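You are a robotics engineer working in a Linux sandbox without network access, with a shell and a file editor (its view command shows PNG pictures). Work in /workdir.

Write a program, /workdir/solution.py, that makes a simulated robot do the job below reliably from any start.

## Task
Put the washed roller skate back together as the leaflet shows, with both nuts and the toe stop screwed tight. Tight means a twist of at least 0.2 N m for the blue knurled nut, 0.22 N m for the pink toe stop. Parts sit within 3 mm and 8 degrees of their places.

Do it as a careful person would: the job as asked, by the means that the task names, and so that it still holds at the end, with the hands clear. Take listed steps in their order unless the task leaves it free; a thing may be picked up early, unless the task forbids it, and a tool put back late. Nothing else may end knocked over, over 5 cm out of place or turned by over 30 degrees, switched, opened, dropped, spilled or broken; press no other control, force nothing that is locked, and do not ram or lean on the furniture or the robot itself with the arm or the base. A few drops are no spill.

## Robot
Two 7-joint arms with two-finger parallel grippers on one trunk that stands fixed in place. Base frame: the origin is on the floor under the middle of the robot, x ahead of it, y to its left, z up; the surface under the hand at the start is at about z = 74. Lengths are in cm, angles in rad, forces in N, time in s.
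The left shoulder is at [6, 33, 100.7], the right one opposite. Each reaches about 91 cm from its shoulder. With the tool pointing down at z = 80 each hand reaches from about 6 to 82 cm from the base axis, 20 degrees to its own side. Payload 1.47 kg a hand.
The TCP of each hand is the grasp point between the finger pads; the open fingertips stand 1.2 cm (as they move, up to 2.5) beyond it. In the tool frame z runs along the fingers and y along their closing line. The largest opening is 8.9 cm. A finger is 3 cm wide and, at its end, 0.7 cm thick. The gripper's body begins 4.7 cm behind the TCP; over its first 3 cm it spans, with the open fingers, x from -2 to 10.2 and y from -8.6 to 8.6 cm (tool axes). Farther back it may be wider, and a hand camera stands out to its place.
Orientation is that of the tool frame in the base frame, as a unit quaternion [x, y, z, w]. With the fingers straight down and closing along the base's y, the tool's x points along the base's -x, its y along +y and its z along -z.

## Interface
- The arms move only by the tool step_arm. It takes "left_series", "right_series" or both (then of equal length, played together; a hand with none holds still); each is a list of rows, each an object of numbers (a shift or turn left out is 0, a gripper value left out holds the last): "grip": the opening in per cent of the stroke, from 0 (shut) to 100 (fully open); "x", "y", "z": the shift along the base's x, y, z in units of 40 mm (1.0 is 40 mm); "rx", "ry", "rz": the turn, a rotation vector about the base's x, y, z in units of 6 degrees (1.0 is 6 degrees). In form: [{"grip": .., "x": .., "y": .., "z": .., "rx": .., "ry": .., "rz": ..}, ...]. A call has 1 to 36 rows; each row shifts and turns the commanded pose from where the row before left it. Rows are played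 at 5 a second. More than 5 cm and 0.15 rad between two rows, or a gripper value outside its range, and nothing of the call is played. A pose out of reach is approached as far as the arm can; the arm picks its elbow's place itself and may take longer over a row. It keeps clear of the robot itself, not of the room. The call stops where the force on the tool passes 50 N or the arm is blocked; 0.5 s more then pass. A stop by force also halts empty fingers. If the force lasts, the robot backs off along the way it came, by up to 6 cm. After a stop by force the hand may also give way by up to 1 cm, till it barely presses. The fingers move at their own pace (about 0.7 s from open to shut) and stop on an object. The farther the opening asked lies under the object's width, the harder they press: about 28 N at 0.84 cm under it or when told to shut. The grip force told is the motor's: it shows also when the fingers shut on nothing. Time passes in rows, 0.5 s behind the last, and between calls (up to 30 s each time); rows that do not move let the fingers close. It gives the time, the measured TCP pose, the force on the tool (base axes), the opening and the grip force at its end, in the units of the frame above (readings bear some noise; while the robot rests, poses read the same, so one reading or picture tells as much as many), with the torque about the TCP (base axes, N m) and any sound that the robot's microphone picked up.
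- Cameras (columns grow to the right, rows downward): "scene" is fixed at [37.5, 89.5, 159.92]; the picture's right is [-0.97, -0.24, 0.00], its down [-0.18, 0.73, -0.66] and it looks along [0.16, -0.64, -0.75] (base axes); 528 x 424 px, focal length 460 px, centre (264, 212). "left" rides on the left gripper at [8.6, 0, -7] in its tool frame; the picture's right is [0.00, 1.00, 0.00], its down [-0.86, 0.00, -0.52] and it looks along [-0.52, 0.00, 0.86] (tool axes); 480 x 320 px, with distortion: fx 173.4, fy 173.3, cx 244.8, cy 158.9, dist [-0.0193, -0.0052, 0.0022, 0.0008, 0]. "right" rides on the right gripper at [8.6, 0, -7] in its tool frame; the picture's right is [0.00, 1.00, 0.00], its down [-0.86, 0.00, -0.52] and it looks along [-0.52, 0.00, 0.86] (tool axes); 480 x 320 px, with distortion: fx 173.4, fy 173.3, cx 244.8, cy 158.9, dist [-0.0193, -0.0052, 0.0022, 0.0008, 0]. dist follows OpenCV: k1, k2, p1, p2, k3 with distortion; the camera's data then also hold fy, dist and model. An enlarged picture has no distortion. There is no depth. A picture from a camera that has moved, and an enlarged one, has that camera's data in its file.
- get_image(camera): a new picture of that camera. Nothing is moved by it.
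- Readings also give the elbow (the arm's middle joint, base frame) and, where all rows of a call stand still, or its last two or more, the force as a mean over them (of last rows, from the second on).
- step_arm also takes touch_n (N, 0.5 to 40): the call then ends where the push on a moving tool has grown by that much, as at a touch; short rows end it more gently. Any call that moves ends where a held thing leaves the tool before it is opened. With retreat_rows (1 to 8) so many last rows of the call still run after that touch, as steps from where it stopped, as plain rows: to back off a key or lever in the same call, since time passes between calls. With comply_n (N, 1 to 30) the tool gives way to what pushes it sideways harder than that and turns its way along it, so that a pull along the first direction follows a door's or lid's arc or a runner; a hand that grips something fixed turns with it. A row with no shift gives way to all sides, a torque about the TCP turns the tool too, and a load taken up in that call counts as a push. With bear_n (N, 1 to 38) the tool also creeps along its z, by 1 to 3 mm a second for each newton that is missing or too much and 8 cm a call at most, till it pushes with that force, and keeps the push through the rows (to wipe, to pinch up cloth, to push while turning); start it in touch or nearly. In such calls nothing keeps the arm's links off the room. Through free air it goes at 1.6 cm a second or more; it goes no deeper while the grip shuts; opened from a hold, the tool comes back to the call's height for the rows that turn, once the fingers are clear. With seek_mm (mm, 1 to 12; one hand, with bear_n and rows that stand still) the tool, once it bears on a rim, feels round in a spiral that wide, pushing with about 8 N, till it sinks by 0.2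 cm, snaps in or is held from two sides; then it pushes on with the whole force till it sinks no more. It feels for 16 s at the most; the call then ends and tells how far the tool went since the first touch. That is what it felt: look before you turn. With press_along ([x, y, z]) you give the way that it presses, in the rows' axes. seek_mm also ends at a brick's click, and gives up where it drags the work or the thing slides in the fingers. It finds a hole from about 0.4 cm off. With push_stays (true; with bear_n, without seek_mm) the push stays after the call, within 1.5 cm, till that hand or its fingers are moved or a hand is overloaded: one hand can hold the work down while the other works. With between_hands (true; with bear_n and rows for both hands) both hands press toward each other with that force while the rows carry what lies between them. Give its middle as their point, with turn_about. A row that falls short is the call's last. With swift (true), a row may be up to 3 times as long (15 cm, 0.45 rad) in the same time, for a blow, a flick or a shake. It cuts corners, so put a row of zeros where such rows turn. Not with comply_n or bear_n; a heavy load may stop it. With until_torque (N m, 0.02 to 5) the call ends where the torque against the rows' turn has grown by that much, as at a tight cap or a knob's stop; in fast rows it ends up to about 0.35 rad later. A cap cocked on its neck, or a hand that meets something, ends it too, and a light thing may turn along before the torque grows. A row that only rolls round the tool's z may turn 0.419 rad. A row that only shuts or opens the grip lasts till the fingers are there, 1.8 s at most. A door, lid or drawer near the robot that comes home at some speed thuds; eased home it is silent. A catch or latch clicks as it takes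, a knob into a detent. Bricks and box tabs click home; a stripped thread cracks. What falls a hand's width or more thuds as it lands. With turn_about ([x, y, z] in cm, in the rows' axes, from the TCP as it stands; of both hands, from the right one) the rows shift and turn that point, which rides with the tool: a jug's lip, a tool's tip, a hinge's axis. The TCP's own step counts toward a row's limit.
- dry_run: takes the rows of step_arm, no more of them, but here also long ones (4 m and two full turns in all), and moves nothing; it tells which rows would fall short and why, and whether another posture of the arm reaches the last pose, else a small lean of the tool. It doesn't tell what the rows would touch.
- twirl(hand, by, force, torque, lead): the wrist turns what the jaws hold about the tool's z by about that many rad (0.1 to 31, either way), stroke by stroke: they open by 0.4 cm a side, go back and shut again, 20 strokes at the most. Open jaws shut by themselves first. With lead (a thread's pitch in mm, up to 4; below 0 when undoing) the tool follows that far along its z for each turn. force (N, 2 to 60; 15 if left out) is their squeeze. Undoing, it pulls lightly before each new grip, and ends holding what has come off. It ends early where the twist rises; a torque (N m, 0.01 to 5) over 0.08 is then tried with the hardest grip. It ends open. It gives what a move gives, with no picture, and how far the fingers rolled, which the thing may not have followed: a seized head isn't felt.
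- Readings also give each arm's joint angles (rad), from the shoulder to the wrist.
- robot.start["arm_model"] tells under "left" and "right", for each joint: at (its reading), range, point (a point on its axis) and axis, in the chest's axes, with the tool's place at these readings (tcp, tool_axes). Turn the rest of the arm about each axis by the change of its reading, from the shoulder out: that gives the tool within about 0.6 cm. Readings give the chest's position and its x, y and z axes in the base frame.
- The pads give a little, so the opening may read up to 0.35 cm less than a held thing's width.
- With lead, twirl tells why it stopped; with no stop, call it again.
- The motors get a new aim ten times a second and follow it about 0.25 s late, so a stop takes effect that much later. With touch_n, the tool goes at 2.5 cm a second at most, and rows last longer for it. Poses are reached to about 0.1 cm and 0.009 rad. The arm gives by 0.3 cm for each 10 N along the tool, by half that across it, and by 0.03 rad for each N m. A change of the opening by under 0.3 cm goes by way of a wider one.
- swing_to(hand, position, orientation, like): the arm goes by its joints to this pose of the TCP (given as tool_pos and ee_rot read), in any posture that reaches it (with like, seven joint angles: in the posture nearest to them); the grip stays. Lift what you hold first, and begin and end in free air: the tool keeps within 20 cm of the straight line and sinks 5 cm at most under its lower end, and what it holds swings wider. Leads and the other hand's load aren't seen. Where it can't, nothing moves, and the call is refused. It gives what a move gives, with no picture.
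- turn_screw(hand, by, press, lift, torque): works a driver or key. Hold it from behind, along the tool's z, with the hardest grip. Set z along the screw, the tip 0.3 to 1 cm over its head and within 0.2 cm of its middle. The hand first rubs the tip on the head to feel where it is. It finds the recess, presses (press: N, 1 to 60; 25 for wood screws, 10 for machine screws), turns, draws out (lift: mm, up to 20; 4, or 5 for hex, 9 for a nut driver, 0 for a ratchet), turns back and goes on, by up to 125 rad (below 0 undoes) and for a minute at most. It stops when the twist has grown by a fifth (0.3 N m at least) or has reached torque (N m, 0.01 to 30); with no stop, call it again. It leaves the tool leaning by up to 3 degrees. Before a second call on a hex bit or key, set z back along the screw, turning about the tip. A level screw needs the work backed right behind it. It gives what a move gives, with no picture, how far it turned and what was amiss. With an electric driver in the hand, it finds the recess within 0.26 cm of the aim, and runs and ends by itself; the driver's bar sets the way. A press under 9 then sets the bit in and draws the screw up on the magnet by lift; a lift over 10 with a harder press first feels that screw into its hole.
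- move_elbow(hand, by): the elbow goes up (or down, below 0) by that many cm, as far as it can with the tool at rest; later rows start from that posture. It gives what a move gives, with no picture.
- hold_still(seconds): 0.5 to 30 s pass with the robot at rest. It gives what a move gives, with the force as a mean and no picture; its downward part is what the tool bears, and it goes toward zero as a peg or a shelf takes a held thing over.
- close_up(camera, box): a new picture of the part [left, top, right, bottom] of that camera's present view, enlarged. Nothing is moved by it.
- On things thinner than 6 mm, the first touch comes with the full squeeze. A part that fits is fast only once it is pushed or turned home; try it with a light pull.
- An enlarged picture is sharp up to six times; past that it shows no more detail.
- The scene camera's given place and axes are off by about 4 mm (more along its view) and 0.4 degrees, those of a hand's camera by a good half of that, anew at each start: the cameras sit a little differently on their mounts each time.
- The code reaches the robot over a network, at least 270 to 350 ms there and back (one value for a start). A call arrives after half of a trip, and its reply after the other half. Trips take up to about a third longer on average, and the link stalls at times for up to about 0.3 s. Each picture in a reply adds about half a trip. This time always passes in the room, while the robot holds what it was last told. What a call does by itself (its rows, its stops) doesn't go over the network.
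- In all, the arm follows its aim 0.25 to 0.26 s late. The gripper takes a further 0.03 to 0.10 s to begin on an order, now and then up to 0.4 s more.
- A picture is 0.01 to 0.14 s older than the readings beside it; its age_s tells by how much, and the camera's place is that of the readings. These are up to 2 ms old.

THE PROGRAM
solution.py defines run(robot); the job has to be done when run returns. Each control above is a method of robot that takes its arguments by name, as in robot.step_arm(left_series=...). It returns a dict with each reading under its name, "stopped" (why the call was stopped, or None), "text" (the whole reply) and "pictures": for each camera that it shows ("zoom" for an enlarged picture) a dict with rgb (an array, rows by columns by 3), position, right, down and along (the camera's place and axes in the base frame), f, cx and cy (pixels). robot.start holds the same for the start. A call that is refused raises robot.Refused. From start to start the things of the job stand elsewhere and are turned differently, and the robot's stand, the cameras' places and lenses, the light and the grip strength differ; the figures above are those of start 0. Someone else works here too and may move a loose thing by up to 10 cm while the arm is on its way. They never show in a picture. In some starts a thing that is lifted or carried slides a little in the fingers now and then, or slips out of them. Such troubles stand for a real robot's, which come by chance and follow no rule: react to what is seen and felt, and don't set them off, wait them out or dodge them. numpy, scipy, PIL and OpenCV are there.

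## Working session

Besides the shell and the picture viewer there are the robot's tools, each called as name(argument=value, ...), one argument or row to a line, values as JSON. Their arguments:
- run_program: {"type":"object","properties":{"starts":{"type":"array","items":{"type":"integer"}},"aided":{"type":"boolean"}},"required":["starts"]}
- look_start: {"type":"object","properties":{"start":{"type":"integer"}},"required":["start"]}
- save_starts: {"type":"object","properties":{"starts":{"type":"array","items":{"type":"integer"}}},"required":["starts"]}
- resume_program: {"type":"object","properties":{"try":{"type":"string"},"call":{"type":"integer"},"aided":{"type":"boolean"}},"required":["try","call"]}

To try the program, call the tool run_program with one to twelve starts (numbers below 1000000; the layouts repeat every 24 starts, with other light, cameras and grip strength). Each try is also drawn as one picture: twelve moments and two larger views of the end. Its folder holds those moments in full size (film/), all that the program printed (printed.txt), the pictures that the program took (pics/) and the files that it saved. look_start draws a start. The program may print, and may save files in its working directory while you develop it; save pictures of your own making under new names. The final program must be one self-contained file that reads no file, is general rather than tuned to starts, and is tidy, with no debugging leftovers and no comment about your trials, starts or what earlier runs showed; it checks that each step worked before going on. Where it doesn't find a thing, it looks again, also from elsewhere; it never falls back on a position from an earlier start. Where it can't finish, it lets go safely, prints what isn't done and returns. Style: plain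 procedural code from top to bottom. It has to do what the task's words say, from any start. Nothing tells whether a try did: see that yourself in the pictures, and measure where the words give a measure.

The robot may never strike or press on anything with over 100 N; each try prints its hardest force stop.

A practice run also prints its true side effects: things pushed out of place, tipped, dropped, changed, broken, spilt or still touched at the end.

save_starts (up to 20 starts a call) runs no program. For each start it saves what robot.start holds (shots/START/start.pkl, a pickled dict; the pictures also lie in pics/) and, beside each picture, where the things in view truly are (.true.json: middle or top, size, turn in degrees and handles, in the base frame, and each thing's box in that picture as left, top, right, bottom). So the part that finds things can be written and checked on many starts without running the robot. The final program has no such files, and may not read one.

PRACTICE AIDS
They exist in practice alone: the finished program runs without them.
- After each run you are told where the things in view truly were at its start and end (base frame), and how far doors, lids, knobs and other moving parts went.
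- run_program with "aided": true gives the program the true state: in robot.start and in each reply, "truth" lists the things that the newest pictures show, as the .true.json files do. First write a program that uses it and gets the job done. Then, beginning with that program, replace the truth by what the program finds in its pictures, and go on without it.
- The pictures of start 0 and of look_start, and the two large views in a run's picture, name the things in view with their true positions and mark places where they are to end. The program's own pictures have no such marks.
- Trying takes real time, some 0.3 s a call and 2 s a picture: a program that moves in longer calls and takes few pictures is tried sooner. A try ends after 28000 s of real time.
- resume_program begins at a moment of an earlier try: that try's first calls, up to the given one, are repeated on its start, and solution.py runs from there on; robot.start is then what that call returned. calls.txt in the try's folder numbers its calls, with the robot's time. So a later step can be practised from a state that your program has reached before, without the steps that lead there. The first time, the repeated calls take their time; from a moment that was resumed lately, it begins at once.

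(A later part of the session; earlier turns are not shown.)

View /workdir/v/a.png

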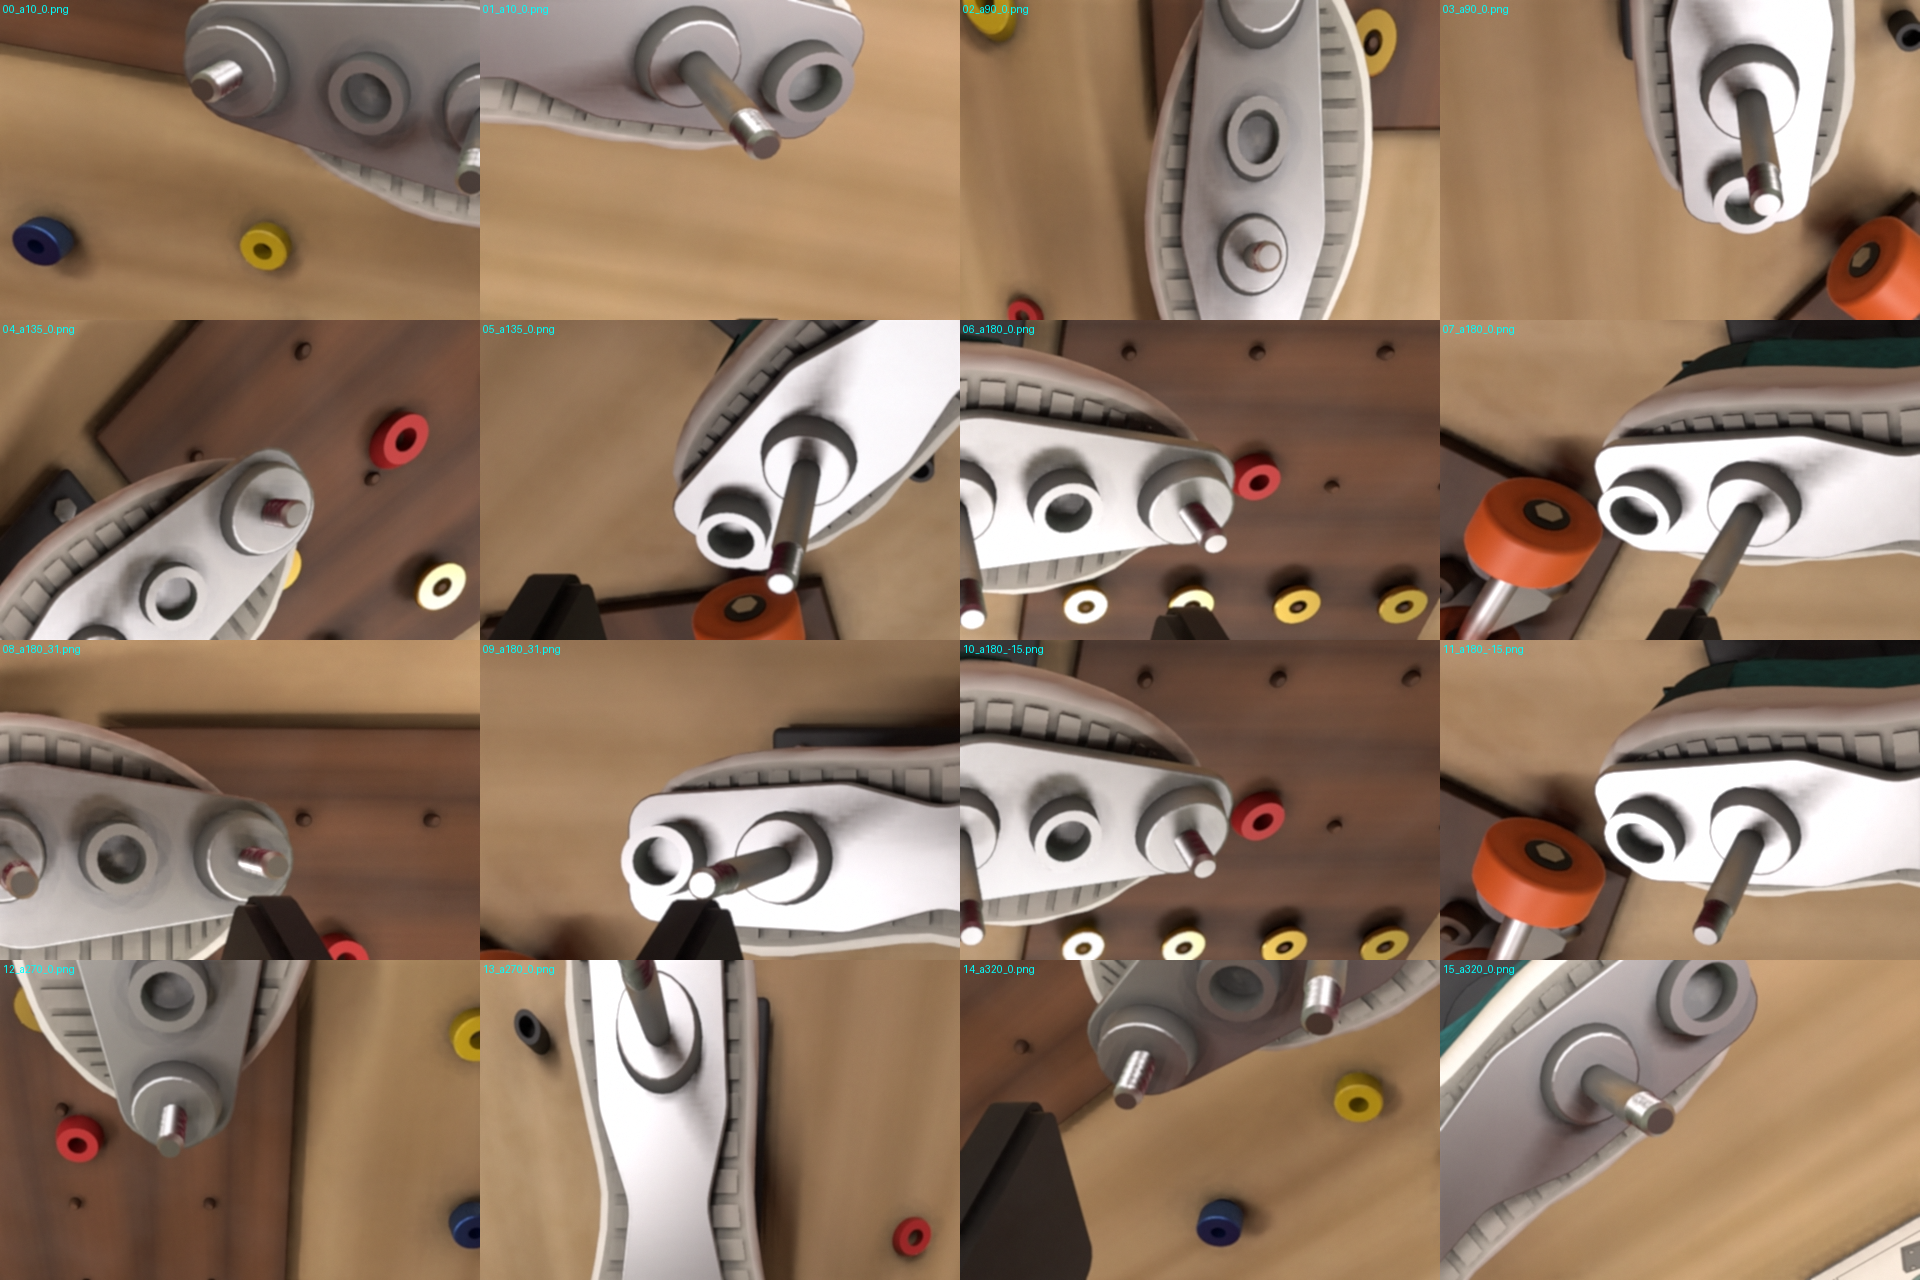

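View /workdir/v/b.png

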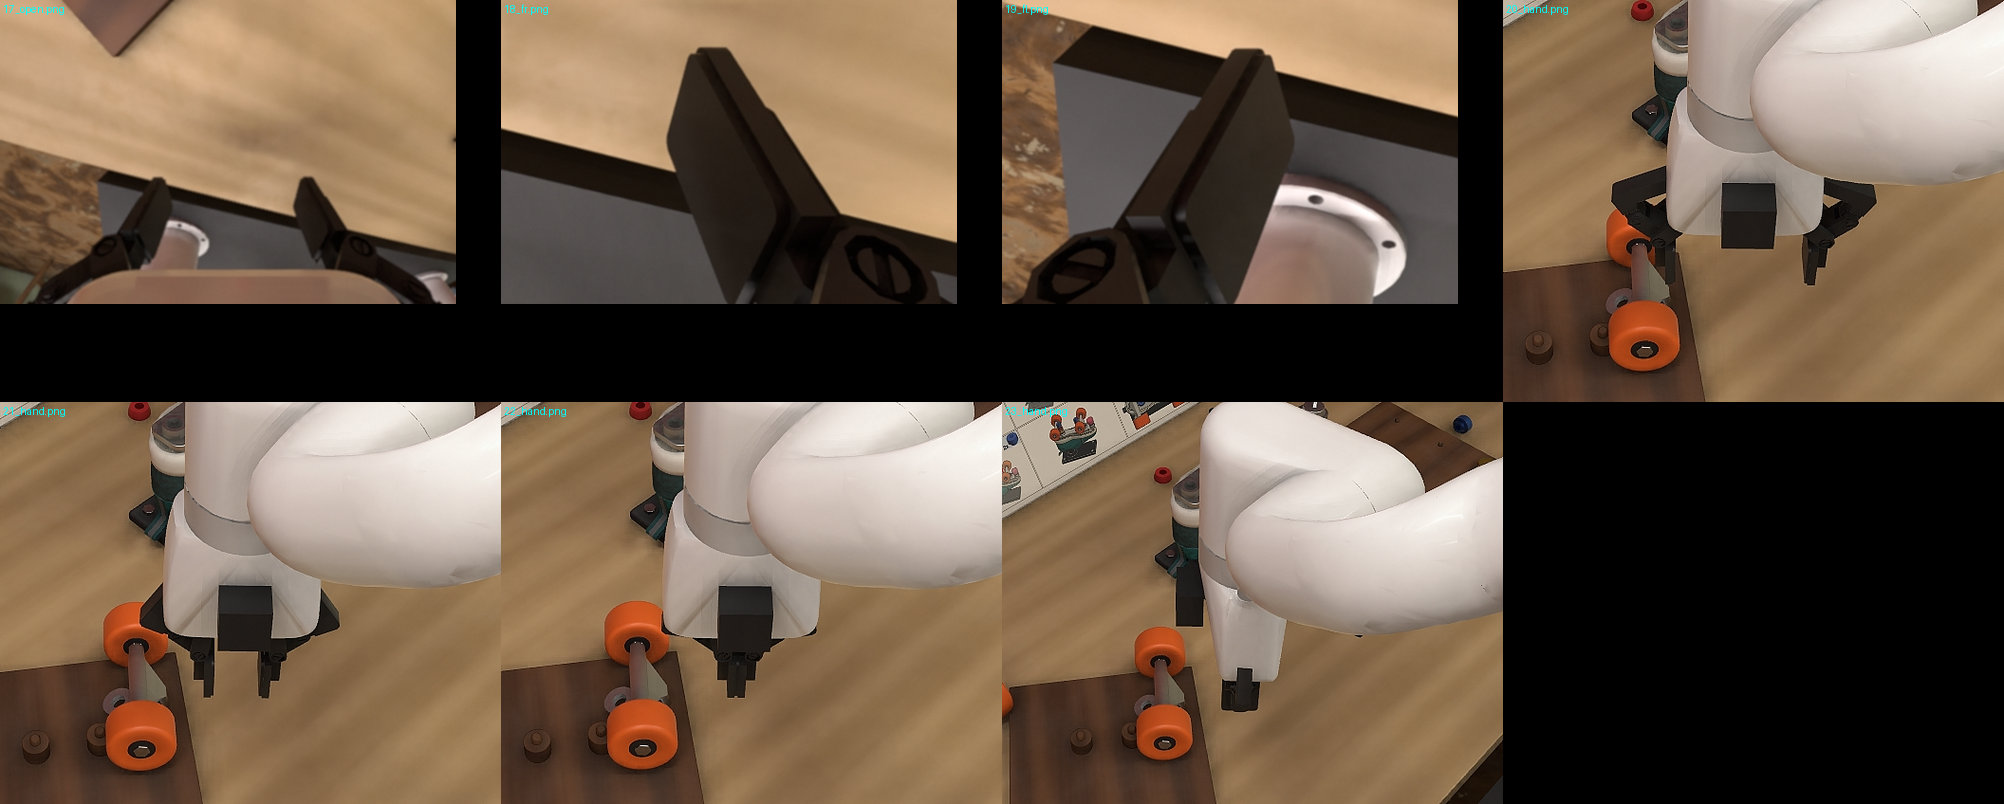

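```bash
cd /workdir; cat > ba0.py <<'E'
import pickle,numpy as np
from scipy.optimize import least_squares
from scipy.spatial.transform import Rotation as Rot
np.set_printoptions(precision=3,suppress=True,linewidth=160)
P=pickle.load(open('runs/006_start1/pics.pkl','rb'))
for c in P[:20:2]:
    p,R=c['tool']; M=np.stack([c['right'],c['down'],c['along']],1)
    print(R.T@(c['position']-p),(R.T@M).T.ravel(),c['f'])
obs=[(0,0,203,89),(0,1,365,97),(0,2,470,180),(1,3,283,145),(1,4,335,83),(2,1,294,135),(2,2,307,256),(3,3,327,203),(4,0,294,193),(4,1,176,273),(5,3,301,263),(5,4,251,219),(6,0,255,223),(6,1,106,192),(6,2,12,299),(7,4,193,194),(8,0,276,225),(8,1,122,218),(8,2,22,243),(9,3,223,244),(9,4,178,222),(10,0,245,228),(10,1,107,198),(10,2,12,295),(11,3,266,295),(11,4,197,199),(12,0,170,186),(12,1,168,33),(14,0,166,140),(14,2,358,63),(15,3,219,160),(15,4,270,33)]
def res(x):
    X=x[:15].reshape(5,3); dR=Rot.from_rotvec(x[18:21]).as_matrix(); out=[]
    for i,j,u,v in obs:
        c=P[i]; M=np.stack([c['right'],c['down'],c['along']],1)
        d=(X[j]-c['position']-M@x[15:18])@(M@dR)
        out+=[(c['cx']+c['f']*d[0]/d[2]-u-.5)*d[2]/c['f']*10,(c['cy']+c['f']*d[1]/d[2]-v-.5)*d[2]/c['f']*10]
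    return np.array(out)
x0=np.r_[60,0,90,60,4,88,60,7,94,60,20,94,60,24,88,np.zeros(6)]
s=least_squares(res,x0); print(s.x[:15].reshape(5,3),s.x[15:]); print(np.c_[[o[:2] for o in obs],s.fun.reshape(-1,2)].T); print(s.fun.std())
E
python3 ba0.py
```

```text
[ 8.537 -0.101 -7.124] [-0.002  1.    -0.    -0.855 -0.001 -0.518 -0.518 -0.001  0.855] 692.1
[ 8.67  -0.044 -7.128] [-0.001  1.    -0.001 -0.856 -0.001 -0.517 -0.517 -0.     0.856] 413.4
[ 8.637  0.015 -7.178] [-0.001  1.    -0.    -0.857 -0.001 -0.516 -0.516 -0.     0.857] 540.9
[ 8.596  0.089 -7.137] [-0.001  1.    -0.    -0.856 -0.001 -0.518 -0.518 -0.     0.856] 680.2
[ 8.665  0.086 -7.078] [-0.001  1.     0.    -0.856 -0.001 -0.517 -0.517 -0.001  0.856] 753.1
[ 8.562  0.116 -7.168] [-0.     1.     0.001 -0.856  0.    -0.517 -0.517 -0.001  0.856] 666.9
[ 8.48   0.074 -7.136] [-0.002  1.     0.    -0.855 -0.002 -0.519 -0.519 -0.002  0.855] 757.4
[ 8.516 -0.041 -7.12 ] [-0.001  1.     0.001 -0.855 -0.    -0.518 -0.518 -0.002  0.855] 833.8
[ 8.59   0.066 -7.126] [-0.     1.    -0.    -0.855 -0.    -0.518 -0.519  0.     0.855] 173.4
[ 8.585  0.071 -7.143] [ 0.     1.    -0.002 -0.855 -0.001 -0.518 -0.518  0.002  0.855] 538.7
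[[58.048  2.23  90.813]
 [58.076  6.044 89.017]
 [58.038  9.644 94.03 ]
 [58.054 19.757 94.032]
 [58.069 23.408 88.994]] [ 0.061  0.122  0.014 -0.003 -0.004  0.006]
[[ 0.     0.     0.     1.     1.     2.     2.     3.     4.     4.     5.     5.     6.     6.     6.     7.     8.     8.     8.     9.     9.    10.
  10.    10.    11.    11.    12.    12.    14.    14.    15.    15.   ]
 [ 0.     1.     2.     3.     4.     1.     2.     3.     0.     1.     3.     4.     0.     1.     2.     4.     0.     1.     2.     3.     4.     0.
   1.     2.     3.     4.     0.     1.     0.     2.     3.     4.   ]
 [-0.103 -0.062 -0.023  0.435 -0.04   0.552  0.261 -0.145  0.461 -0.318  0.054 -0.223 -0.111  0.682 -0.072 -0.017  0.123 -0.193  0.063 -0.017 -0.261 -0.557
   0.13  -0.368 -0.201  0.606 -0.393 -0.172  0.23   0.163 -0.208 -0.278]
 [ 0.133  0.179  0.144  0.073  0.641 -0.005 -0.375 -0.139 -0.084  0.965 -0.23  -0.282 -0.022 -0.626  0.039 -0.128  0.099 -0.208  0.137  0.363 -0.41  -0.464
  -0.25  -0.212 -0.089  0.525  0.024  0.333  0.249  0.082  0.273 -0.734]]
0.3242632126978989
```

```bash
cd /workdir; cat > fit0.py <<'E'
import pickle,numpy as np,cv2
from scipy.optimize import least_squares
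from scipy.spatial.transform import Rotation as Rot
np.set_printoptions(precision=3,suppress=True,linewidth=160)
def rot(v): return Rot.from_rotvec(v).as_matrix()
def view(c,m=np.zeros(6),tool=False):
    M=np.stack([c['right'],c['down'],c['along']],1); p=c['position']
    if tool:
        p0,R=c['tool']; p=p0+R@[8.6,0,-7.13]
    return dict(p=p+M@m[:3],M=M@rot(m[3:]/10),f=c['f'],c=np.array([c['cx'],c['cy']])-.5,rgb=c['rgb'])
def proj(v,X):
    d=(X-v['p'])@v['M']; return v['c']+v['f']*d[...,:2]/d[...,2:]
def ortho(v,o,ex,ey,w,h,s):
    g=np.mgrid[0:int(h*s),0:int(w*s)]/s
    X=np.array(o)+g[1][...,None]*np.array(ex)+g[0][...,None]*np.array(ey)
    u=proj(v,X).astype(np.float32)
    return cv2.remap(v['rgb'],u[...,0],u[...,1],cv2.INTER_CUBIC)
def grid(im,s,step=1):
    im=im.copy(); k=int(s*step)
    im[::k,::3]=(0,255,255); im[::3,::k]=(0,255,255); return im
def edges(v,X,T,L):
    u=proj(v,X); t=proj(v,X+0.01*T)-u; t/=np.linalg.norm(t,axis=1,keepdims=True)+1e-9; n=t[:,::-1]*[1,-1]
    s=np.arange(-L-1,L+1.01,.5); q=(u[:,None]+s[:,None]*n[:,None]).astype(np.float32)
    im=cv2.GaussianBlur(v['rgb'].astype(np.float32),(0,0),.8)
    pr=cv2.remap(im,q[...,0],q[...,1],cv2.INTER_LINEAR,borderMode=cv2.BORDER_REPLICATE)
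    g=np.linalg.norm(pr[:,2:]-pr[:,:-2],axis=2); s=s[1:-1]
    pk=(g[:,1:-1]>g[:,:-2])&(g[:,1:-1]>=g[:,2:])
    sc=pk*g[:,1:-1]*np.exp(-s[1:-1]**2/L**2); k=sc.argmax(1)+1; i=np.arange(len(k))
    a,b,c=g[i,k-1],g[i,k],g[i,k+1]; d=s[k]+.25*(a-c)/(a-2*b+c-1e-9)
    H,W=im.shape[:2]
    ok=(sc.max(1)>3)&(u[:,0]>L)&(u[:,0]<W-L)&(u[:,1]>L)&(u[:,1]<H-L)
    return u+np.where(ok,d,0)[:,None]*n,n,ok*np.minimum(1,b/12)
def draw(v,X,k=2):
    im=cv2.resize(v['rgb'],None,fx=k,fy=k,interpolation=cv2.INTER_CUBIC)
    for u in proj(v,X): cv2.circle(im,tuple(int(a) for a in ((u+.5)*k-.5)*16),12,(0,255,0),-1,cv2.LINE_AA,4)
    return im
def save(name,ims,n):
    h=max(i.shape[0] for i in ims);w=max(i.shape[1] for i in ims)
    W=np.zeros((h*((len(ims)+n-1)//n),w*n,3),np.uint8)
    for k,i in enumerate(ims): W[h*(k//n):h*(k//n)+i.shape[0],w*(k%n):w*(k%n)+i.shape[1]]=i
    cv2.imwrite(name,W[...,::-1])
E
cat > m1.py <<'E'
from fit0 import *
P=pickle.load(open('runs/006_start1/pics.pkl','rb'))[:16]
A=np.linspace(0,2*np.pi,36,endpoint=False); C=np.c_[np.cos(A),np.sin(A),0*A]; TT=np.c_[-np.sin(A),np.cos(A),0*A]
names='x y yaw kp so toe zpin rpin ztoe zso rin rout zseat rseat ztseat rtseat'.split()
g0=np.array([58.05,14.7,-np.pi/2,5.05,8.68,12.47,94.03,.26,90.8,89.0,.72,1.0,88.8,1.35,88.8,1.45])
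def model(g):
    x,y,yaw,kp,so,toe,zpin,rpin,ztoe,zso,rin,rout,zs,rs,zt,rt=g
    cs=[(s*kp,zpin,rpin) for s in(1,-1)]+[(toe,ztoe,rpin)]+[(s*so,zso,r) for s in(1,-1) for r in (rin,rout)]+[(s*kp,zs,rs) for s in(1,-1)]+[(toe,zt,rt)]
    X=np.vstack([C*r+[a,0,z] for a,z,r in cs]); R=rot([0,0,yaw])
    return X@R.T+[x,y,0],np.tile(TT,(len(cs),1))@R.T
for tool in (True,False):
    x=np.r_[g0,0.06,0.12,0,-.03,-.04,.06]
    for L in (10,8,6,4,3,3):
        X,T=model(x[:-6]); E=[edges(view(c,x[-6:],tool),X,T,L) for c in P]
        def res(x):
            X,_=model(x[:-6]); return np.concatenate([(((proj(view(c,x[-6:],tool),X)-e[0])*e[1]).sum(1)*e[2])[e[2]>0] for c,e in zip(P,E)])
        s=least_squares(res,x,loss='cauchy',f_scale=L/5); x=s.x
    print(tool,{n:round(float(a),3) for n,a in zip(names,x)},x[-6:],np.median(abs(s.fun)))
X,T=model(x[:-6])
for c,e in zip(P,E):
    v=view(c,x[-6:]); r=((proj(v,X)-e[0])*e[1]).sum(1)
    s=least_squares(lambda d:(r+e[1]@d)*e[2],[0,0],loss='cauchy',f_scale=.6); print(s.x,end=' ')
save('v/a.png',[draw(view(P[i],x[-6:]),X) for i in (0,1,6,11)],2)
m=x[-6:]
ims=[grid(ortho(view(P[i],m),[x[0],x[1]+o,95],[0,1,0],[0,0,-1],12,8,60),60) for i,o in((10,-15),(11,0))]
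ims+=[grid(ortho(view(P[i],m),[x[0]-4,x[1]+o,88.0],[0,1,0],[1,0,0],12,8,60),60) for i,o in((10,-15),(11,0))]
save('v/b.png',ims,2)
E
python3 m1.py
```

```text
True {'x': 58.008, 'y': 14.818, 'yaw': -1.572, 'kp': 5.093, 'so': 8.696, 'toe': 12.58, 'zpin': 93.896, 'rpin': 0.296, 'ztoe': 90.656, 'zso': 88.931, 'rin': 0.731, 'rout': 1.085, 'zseat': 88.893, 'rseat': 1.271, 'ztseat': 88.803, 'rtseat': 1.273} [ 0.002  0.087  0.05  -0.015 -0.013  0.045] 0.4029127680889807
False {'x': 58.04, 'y': 14.724, 'yaw': -1.571, 'kp': 5.097, 'so': 8.694, 'toe': 12.572, 'zpin': 94.055, 'rpin': 0.298, 'ztoe': 90.819, 'zso': 89.095, 'rin': 0.73, 'rout': 1.083, 'zseat': 88.972, 'rseat': 1.239, 'ztseat': 88.994, 'rtseat': 1.275} [ 0.014  0.153 -0.104 -0.009 -0.016  0.033] 0.3089531388275096
[-0.092  0.309] [-0.158  0.126] [ 0.017 -0.115] [ 0.299 -0.478] [-0.474  0.337] [-0.129  0.203] [-0.092  0.049] [0.432 0.105] [0.031 0.06 ] [-0.02  -0.086] [ 0.112 -0.008] [ 0.047 -0.033] [0.226 0.186] [-0.277  0.154] [-0.233 -0.343] [ 0.585 -0.512] 
```

View /workdir/v/b.png

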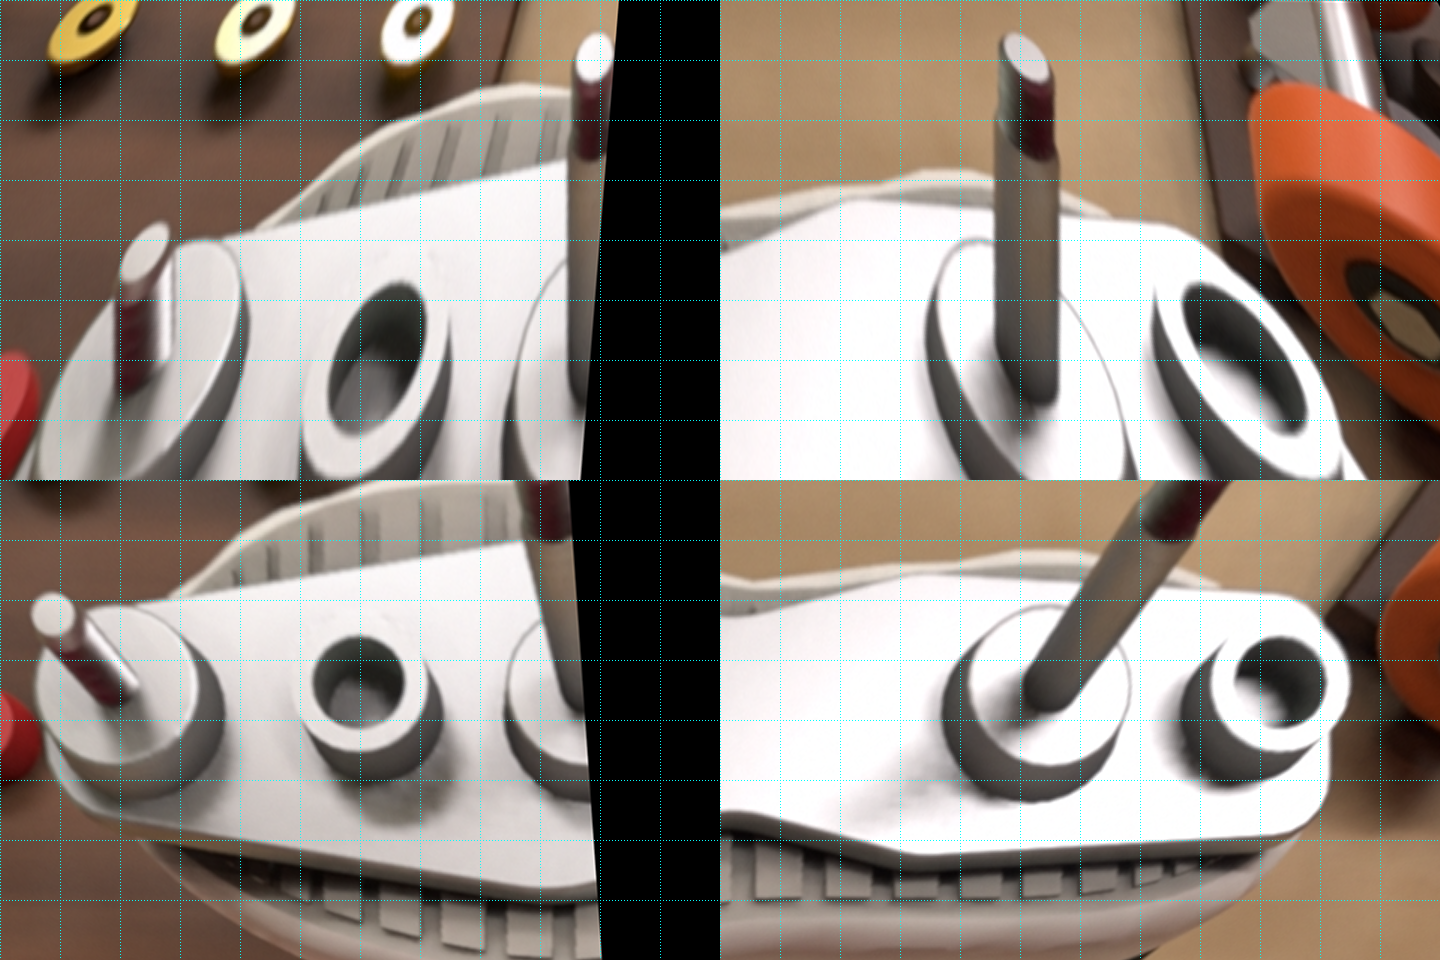

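```bash
cd /workdir; cat > m2.py <<'E'
from fit0 import *
import json
N=np.array([[0,1,0],[-.8558,0,-.5173],[-.5173,0,.8558]]).T
ims=[];sz={}
for s in range(24):
    d=pickle.load(open(f'shots/{s}/start.pkl','rb')); o=[]
    for h in('left','right'):
        c=d['pictures'][h]; R=np.array(d['arm_model'][h]['tool_axes']).T; M=np.stack([c['right'],c['down'],c['along']],1)
        o+=[R.T@(c['position']-d[h+'_tool_pos']),Rot.from_matrix(R.T@M@N.T).as_rotvec()*1000]
        if s<12: ims.append(cv2.resize(c['rgb'][170:260,130:370],None,fx=2,fy=2))
    print(s,*[np.round(a,2) for a in o])
    for t in json.load(open(f'shots/{s}/pics/000_scene.true.json'))['things']: sz.setdefault(t['name'],set()).add(tuple(t['size']))
print(sz)
P=pickle.load(open('runs/005_start1/pics.pkl','rb'))+pickle.load(open('runs/006_start1/pics.pkl','rb'))[:18:2]
for c in P:
    p,R=c['tool']; M=np.stack([c['right'],c['down'],c['along']],1); R=M@N.T
    print(c['cam'],p,c['position']-R@[8.6,0,-7]-p)
E
python3 m2.py
```

```text
0 [ 8.64 -0.01 -7.14] [-2.4  -0.6   1.86] [ 8.59  0.02 -7.05] [-2.41 -0.4   1.83]
1 [ 8.52 -0.11 -7.15] [0.69 0.38 0.35] [ 8.6  -0.02 -7.08] [0.17 0.31 0.15]
2 [ 8.49  0.   -7.12] [-1.44 -0.26 -0.71] [ 8.58  0.   -7.05] [-1.59 -0.14 -0.61]
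3 [ 8.58 -0.08 -7.1 ] [ 0.91  0.51 -0.19] [ 8.54  0.   -7.07] [ 0.96  0.85 -0.37]
4 [ 8.62  0.1  -7.16] [-0.57  0.36 -0.45] [ 8.54  0.01 -7.07] [-0.61  0.58 -0.12]
5 [ 8.66 -0.03 -7.15] [ 0.77 -1.56  1.58] [ 8.55  0.04 -7.05] [ 0.97 -1.09  1.73]
6 [ 8.45  0.   -7.14] [ 0.23 -1.02 -0.92] [ 8.59 -0.02 -7.07] [-0.01 -0.71 -0.98]
7 [ 8.51  0.03 -7.1 ] [0.38 0.81 0.34] [ 8.53 -0.02 -7.05] [0.22 0.99 0.2 ]
8 [ 8.6  -0.08 -7.08] [-0.03 -0.5  -0.5 ] [ 8.58 -0.   -7.05] [ 0.03 -0.32 -0.38]
9 [ 8.62  0.03 -7.09] [ 1.1  -0.01  0.79] [ 8.56  0.04 -7.05] [0.97 0.13 1.02]
10 [ 8.49  0.04 -7.12] [0.28 0.85 0.1 ] [ 8.54 -0.03 -7.05] [ 0.21  0.92 -0.1 ]
11 [ 8.57  0.07 -7.17] [ 0.65 -1.3   0.3 ] [ 8.55 -0.01 -7.06] [ 0.57 -1.39  0.42]
12 [ 8.52 -0.06 -7.1 ] [-0.72  0.7  -0.35] [ 8.58 -0.   -7.06] [-0.25  1.01 -0.41]
13 [ 8.65 -0.02 -7.12] [ 0.8   0.26 -0.56] [ 8.57  0.02 -7.08] [ 0.61  0.26 -0.07]
14 [ 8.5   0.09 -7.13] [1.66 1.81 0.36] [ 8.54 -0.01 -7.07] [1.58 1.82 0.7 ]
15 [ 8.55 -0.07 -7.16] [-0.1   0.67  0.19] [ 8.6   0.02 -7.05] [-0.31  0.65  0.51]
16 [ 8.5  -0.06 -7.11] [ 0.65 -0.35 -0.69] [ 8.6  -0.02 -7.06] [ 0.53 -0.48 -0.75]
17 [ 8.62  0.05 -7.12] [-0.58  1.63  0.14] [ 8.54  0.01 -7.05] [-0.41  1.61  0.17]
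18 [ 8.52 -0.02 -7.08] [ 0.31  1.13 -0.91] [ 8.58 -0.01 -7.09] [ 0.31  1.16 -1.23]
19 [ 8.5  -0.03 -7.08] [ 0.4  -0.81 -0.22] [ 8.57 -0.03 -7.05] [-0.25 -0.58  0.1 ]
20 [ 8.53  0.05 -7.13] [ 0.12 -1.3  -0.92] [ 8.55 -0.02 -7.07] [ 0.11 -1.33 -0.71]
21 [ 8.53 -0.05 -7.16] [ 0.42  0.48 -1.28] [ 8.58 -0.04 -7.06] [ 0.66  0.68 -1.39]
22 [ 8.54 -0.12 -7.15] [ 0.01 -0.72  0.1 ] [ 8.55  0.   -7.07] [ 0.07 -0.83  0.26]
23 [ 8.55  0.09 -7.1 ] [-1.48  1.03  1.28] [ 8.56 -0.03 -7.04] [-1.71  1.03  1.16]
{'brass washer': {(2.6, 2.5, 0.4)}, 'pivot cup': {(1.4, 1.3, 1.9)}, 'yellow barrel cushion': {(2.5, 2.4, 1.2)}, 'red cone cushion': {(2.5, 2.4, 1.1)}, 'wheeled truck': {(6.4, 13.6, 6.4)}, 'blue knurled nut': {(2.5, 2.4, 1.8)}, 'pink toe stop': {(3.8, 3.6, 2.7)}, 'parts board': {(25.0, 24.0, 2.3)}, 'truck rest': {(20.0, 17.0, 3.2)}}
right [ 30.06 -36.16  80.24] [-0.028  0.002  0.046]
right [ 48.94 -27.8   81.83] [-0.009 -0.012  0.02 ]
right [ 48.94 -27.8   81.83] [-0.005 -0.01   0.024]
right [ 57.1  -27.23  82.11] [-0.018 -0.028  0.071]
right [ 57.1  -27.23  82.11] [-0.028 -0.028  0.063]
right [ 68.1  -14.05  78.07] [0.012 0.009 0.048]
right [ 46.31 -10.01  80.07] [-0.038  0.023  0.021]
right [ 46.31 -10.01  80.07] [-0.044  0.012  0.045]
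right [ 37.91 -12.16  80.01] [0.048 0.012 0.029]
left [43.02 24.16 78.8 ] [ 0.074 -0.104  0.133]
left [49.98 14.98 97.93] [ 0.037 -0.092  0.156]
left [49.98 14.98 97.93] [ 0.015 -0.083  0.156]
left [49.98 14.98 97.93] [ 0.027 -0.082  0.156]
left [49.98 14.98 97.93] [ 0.027 -0.083  0.156]
left [57.64 57.93 84.03] [ 0.05  -0.038  0.133]
left [57.5  58.05 84.17] [ 0.    -0.048  0.12 ]
left [60.01 56.22 84.18] [ 0.024 -0.125  0.1  ]
left [49.47 56.48 83.98] [ 0.049 -0.103  0.129]
left [65.37 59.4  84.29] [ 0.001 -0.094  0.126]
left [57.59 57.99 83.84] [ 0.034 -0.051  0.149]
left [49.63 56.8  84.18] [ 0.03  -0.078  0.177]
left [57.56 58.15 84.19] [ 0.051 -0.106  0.093]
left [ 60.06  12.13 102.04] [ 0.09  -0.099  0.131]
left [ 59.83  18.14 101.  ] [ 0.049 -0.073  0.125]
left [ 58.95  13.88 102.2 ] [ 0.03  -0.042  0.161]
left [60.98 12.08 99.84] [-0.007 -0.085  0.141]
left [ 56.96  11.97 101.1 ] [ 0.016 -0.071  0.1  ]
left [ 59.27  12.1  103.88] [ 0.01  -0.106  0.164]
left [ 59.92   6.08 100.99] [ 0.051 -0.132  0.151]
left [ 57.94  11.86 100.97] [ 0.03  -0.106  0.127]
left [ 40.    49.97 110.05] [ 0.003 -0.069  0.138]
```

```bash
cd /workdir; cat > m3.py <<'E'
from fit0 import *
P=pickle.load(open('runs/005_start1/pics.pkl','rb'))[14:]
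m=np.array([0.014,0.153,-0.104,-0.009,-0.016,0.033]); V=[view(c,m) for c in P]
A=np.linspace(0,2*np.pi,48,endpoint=False); C=np.c_[np.cos(A),np.sin(A),0*A]; TT=np.c_[-np.sin(A),np.cos(A),0*A]
def tri(obs):
    s=least_squares(lambda X:np.concatenate([proj(V[i],X)-[u,v] for i,u,v in obs]),[57,58,76]); print(s.x,s.fun.std()); return s.x
ring=tri([(0,272,109),(1,280,135),(3,239,187),(5,202,134),(6,243,89),(7,242,99)])
tip=tri([(2,189,73),(4,237,48)])
def frame(x): return rot([0,0,x[3]])@rot([x[5],0,0])@rot([0,x[4],0])
def model(x):
    R=frame(x); return np.vstack([C*x[6],C*x[7]])@R.T+x[:3],np.vstack([TT,TT])@R.T
x=np.r_[ring,np.radians(10),-np.radians(19),0,.52,1.25]
for L in (8,6,4,3,3):
    X,T=model(x); E=[edges(v,X,T,L) for v in V]
    s=least_squares(lambda x:np.concatenate([(((proj(v,model(x)[0])-e[0])*e[1]).sum(1)*e[2]) for v,e in zip(V,E)]),x,loss='cauchy',f_scale=L/5); x=s.x
print(x,np.degrees(x[3:6]))
# wheels by hull
D=C[:,:2]
H=[]
R=frame(x)
def wheel(w,s):
    R=rot([0,0,w[8]])@rot([w[9],0,0])@rot([0,x[4],0]); ax,az,yc,yi,yo,r,ri,ro=w[:8]
    pr=[(r-ri+ri*np.sin(t),yi+ri-ri*np.cos(t)) for t in np.linspace(0,np.pi/2,4)]+[(r-ro+ro*np.sin(t),yo-ro+ro*np.cos(t)) for t in np.linspace(0,np.pi/2,4)]
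    return np.vstack([C[:,[0,2,1]]*rr+[ax,yc+s*y,az] for rr,y in pr])@R.T+x[:3]
w=np.array([2.9,1.5,0,3.7,6.6,2.4,.4,.4,np.radians(10),0])
for v in V:
    hsv=cv2.cvtColor(v['rgb'],cv2.COLOR_RGB2HSV); mk=((hsv[...,0]<12)&(hsv[...,1]>165)&(hsv[...,2]>90)).astype(np.uint8)
    mk=cv2.morphologyEx(mk,cv2.MORPH_OPEN,np.ones((5,5)))
    for c in cv2.findContours(mk,cv2.RETR_EXTERNAL,cv2.CHAIN_APPROX_NONE)[0]:
        c=c[:,0]
        if cv2.contourArea(c)<3000: continue
        s=min((1,-1),key=lambda s:np.linalg.norm(proj(v,wheel(w,s)).mean(0)-c.mean(0)))
        k=(c@D.T).argmax(0); ok=(c[k].min(1)>2)&(c[k,0]<477)&(c[k,1]<317)
        H.append((v,s,(c@D.T).max(0)+.3,ok))
s=least_squares(lambda w:np.concatenate([((proj(v,wheel(w,s))@D.T).max(0)-h)[ok] for v,s,h,ok in H]),w,loss='soft_l1'); w=s.x; print(w,np.degrees(w[8:]),np.median(abs(s.fun)))
R=rot([0,0,w[8]])@rot([w[9],0,0])@rot([0,x[4],0]); print('tip',R.T@(tip-x[:3]),'wheel low',wheel(w,1)[:,2].min())
for n,o in dict(apex_a=[(2,196,94),(4,252,84),(3,250,62)],apex_b=[(2,177,114),(4,225,84),(3,224,62)],top_a=[(4,313,151),(2,270,112)],top_b=[(4,173,157),(2,180,200)],lug_a=[(6,228,112),(7,227,133),(0,240,120)],lug_b=[(6,228,126),(7,227,140),(0,233,129)]).items():
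    print(n,R.T@(tri(o)-x[:3]))
o=x[:3]
ims=[grid(ortho(V[i],o+R@[-2,-7,z],R[:,1],R[:,0],14,8,50),50) for i,z in((7,0),(3,0))]
ims+=[grid(ortho(V[i],o+R@[xx,-7,5],R[:,1],-R[:,2],14,9,50),50) for i,xx in((4,3.6),(6,2))]
save('v/b.png',ims,2)
E
python3 m3.py
```

```text
[56.091 57.699 75.079] 0.7641510757777211
[60.026 58.454 74.018] 0.7156419054411831
[56.131 57.702 75.129 -0.433 -0.241  0.228 19.603 46.913] [-24.811 -13.831  13.047]
[2.129 1.655 0.017 3.867 6.789 2.708 0.292 0.38  0.179 0.04 ] [10.263  2.301] 0.687880055720143
tip [ 3.586  0.001 -2.028] wheel low 74.7058468807062
[60.108 57.948 75.998] 0.7283540517992805
apex_a [ 4.054 -0.432 -0.085]
[59.952 58.859 76.089] 1.4972425034599397
apex_b [ 4.076  0.496 -0.035]
[58.907 55.759 77.515] 0.548327973188789
top_a [ 2.909 -2.309  1.838]
[57.767 60.281 77.536] 2.0742614555124463
top_b [2.563 2.34  1.753]
[57.356 57.392 75.142] 1.8217990242975326
lug_a [ 1.124 -0.523 -0.241]
[57.596 57.427 75.516] 0.24873746074751663
lug_b [ 1.449 -0.516  0.063]
```

View /workdir/v/b.png

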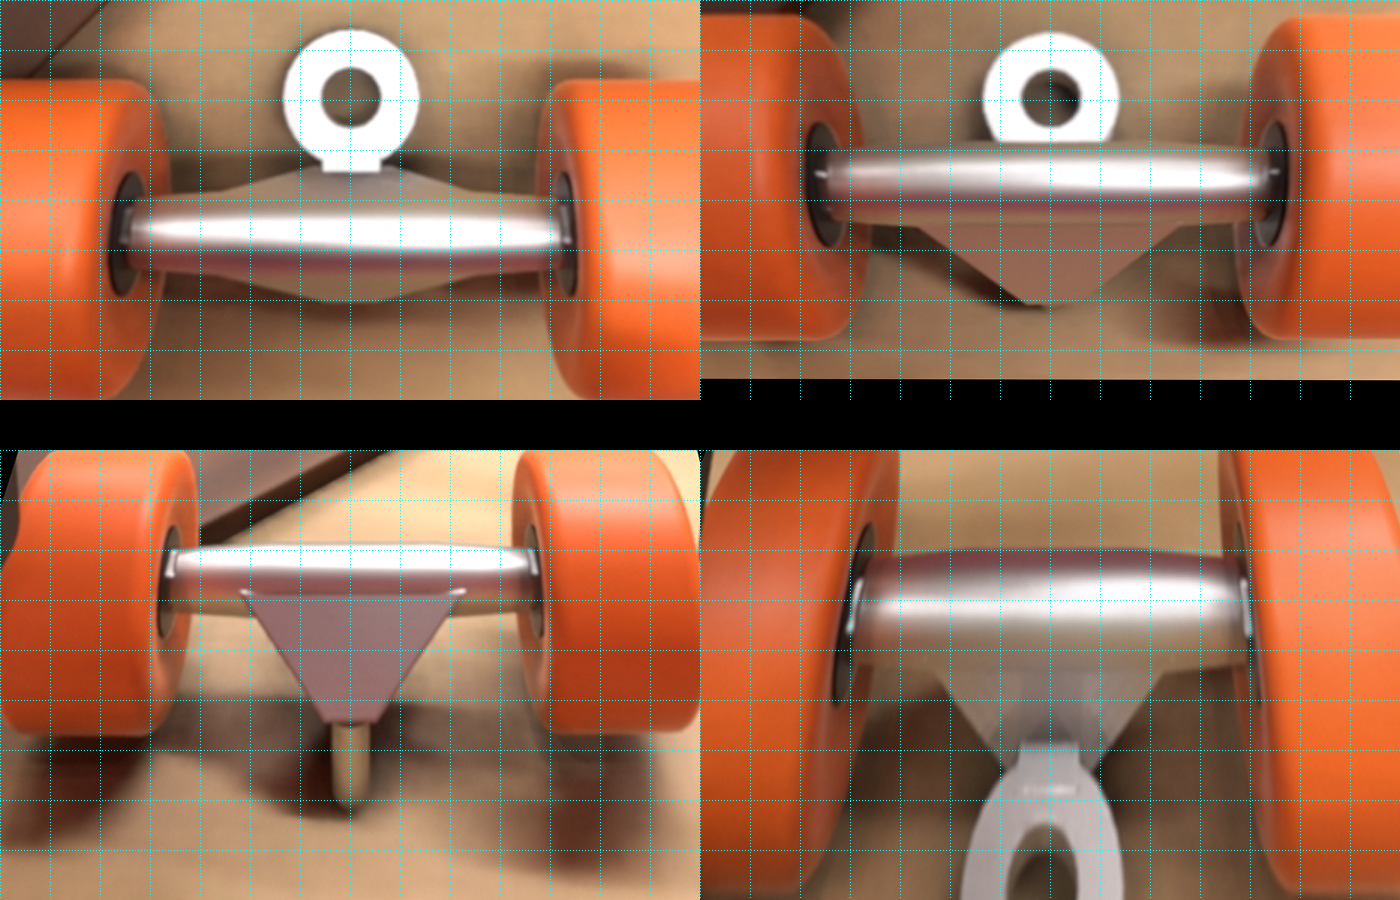

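```bash
cd /workdir; sed -i 's/def frame(x): return rot(\[0,0,x\[3\]\])/def frame(x): return rot([0,0,.179])/' m3.py; python3 m3.py; cat > m4.py <<'E'
from fit0 import *
P=pickle.load(open('runs/005_start1/pics.pkl','rb'))
A=np.linspace(0,2*np.pi,48,endpoint=False); C=np.c_[np.cos(A),np.sin(A),0*A]; TT=np.c_[-np.sin(A),np.cos(A),0*A];D=C[:,:2]
prof=dict(toe=[(1.7,0),(1.8,.1),(1.8,2.4),(1.72,2.61),(1.5,2.7)],yellow=[(1.1,0),(1.2,.1),(1.2,1.1),(1.1,1.2),(.52,1.2)],nut=[(.75,0),(.75,.6),(1.1,.6),(1.2,.7),(1.2,1.7),(1.1,1.8),(.42,1.8)],red=[(1.2,0),(1.2,.3),(.98,1.1),(.52,1.1)],washer=[(1.17,0),(1.25,.08),(1.25,.32),(1.17,.4),(.52,.4)],cup=[(.65,0),(.65,1.9),(.42,1.9)])
ims=[]
for i,k,p in [(0,'toe',[41.6,-38.5,74]),(1,'yellow',[57.9,-30.1,74]),(5,'nut',[73.3,-14.1,74]),(6,'red',[51.6,-7.8,75]),(8,'washer',[43.3,-12.4,75.8]),(9,'cup',[49.6,23.6,74]),(2,'nut',[51.1,-23.5,75.2])]:
    v=view(P[i]); hsv=cv2.cvtColor(v['rgb'],cv2.COLOR_RGB2HSV).astype(int); h,s,b=hsv.transpose(2,0,1)
    mk=dict(toe=h>160,yellow=s>190,nut=(h>90)&(h<170),red=(s>175)&((h<3)|(h>170)),washer=(s>200)&(b>45),cup=(b<60)&(np.arange(320)[:,None]<238))[k].astype(np.uint8)
    mk=cv2.morphologyEx(mk,cv2.MORPH_OPEN,np.ones((3,3)))
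    c=max(cv2.findContours(mk,cv2.RETR_EXTERNAL,cv2.CHAIN_APPROX_NONE)[0],key=cv2.contourArea)[:,0]
    R=rot([np.pi/2,0,0]) if i==2 else np.eye(3)
    X=np.vstack([C*r+[0,0,z] for r,z in prof[k]])@R.T
    f=lambda x:X@rot([x[3],0,x[4]] if i==2 else [0,0,0]).T+x[:3]
    s=least_squares(lambda x:(proj(v,f(x))@D.T).max(0)-(c@D.T).max(0),p+[0,0],loss='soft_l1'); print(k,s.x[:3]-p,s.fun.std())
    ims.append(draw(v,f(s.x))[40:600,220:760])
save('v/a.png',ims,4)
E
python3 m4.py
```

```text
[56.091 57.699 75.079] 0.7641510757777211
[60.026 58.454 74.018] 0.7156419054411831
[   56.087    57.708    75.105 12061.776    -0.333     0.044     0.595     1.359] [691088.884    -19.107      2.494]
[2.32  1.462 0.005 3.867 6.79  2.708 0.292 0.382 0.179 0.04 ] [10.261  2.302] 0.6891459121931405
tip [ 3.433 -0.011 -2.339] wheel low 74.70970711504371
[60.108 57.948 75.998] 0.7283540517992805
apex_a [ 4.078 -0.444 -0.448]
[59.952 58.859 76.089] 1.4972425034599397
apex_b [ 4.104  0.484 -0.4  ]
[58.907 55.759 77.515] 0.548327973188789
top_a [ 3.114 -2.321  1.572]
[57.767 60.281 77.536] 2.0742614555124463
top_b [2.761 2.329 1.519]
[57.356 57.392 75.142] 1.8217990242975326
lug_a [ 1.146 -0.535 -0.335]
[57.596 57.427 75.516] 0.24873746074751663
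lug_b [ 1.497 -0.528 -0.061]
toe [ 1.355 -0.239 -0.736] 4.4415463948923035
yellow [-0.31   0.196  0.14 ] 0.4227533455324484
nut [-0.538  0.074  0.183] 1.3491797150979619
red [-0.126  0.044  0.011] 1.31578744602562
washer [ 1.282  0.051 -0.924] 3.97171805155486
cup [-0.241 -0.084  0.044] 2.48429800269428
nut [-0.167 -0.015  0.134] 2.5386968293940924
```

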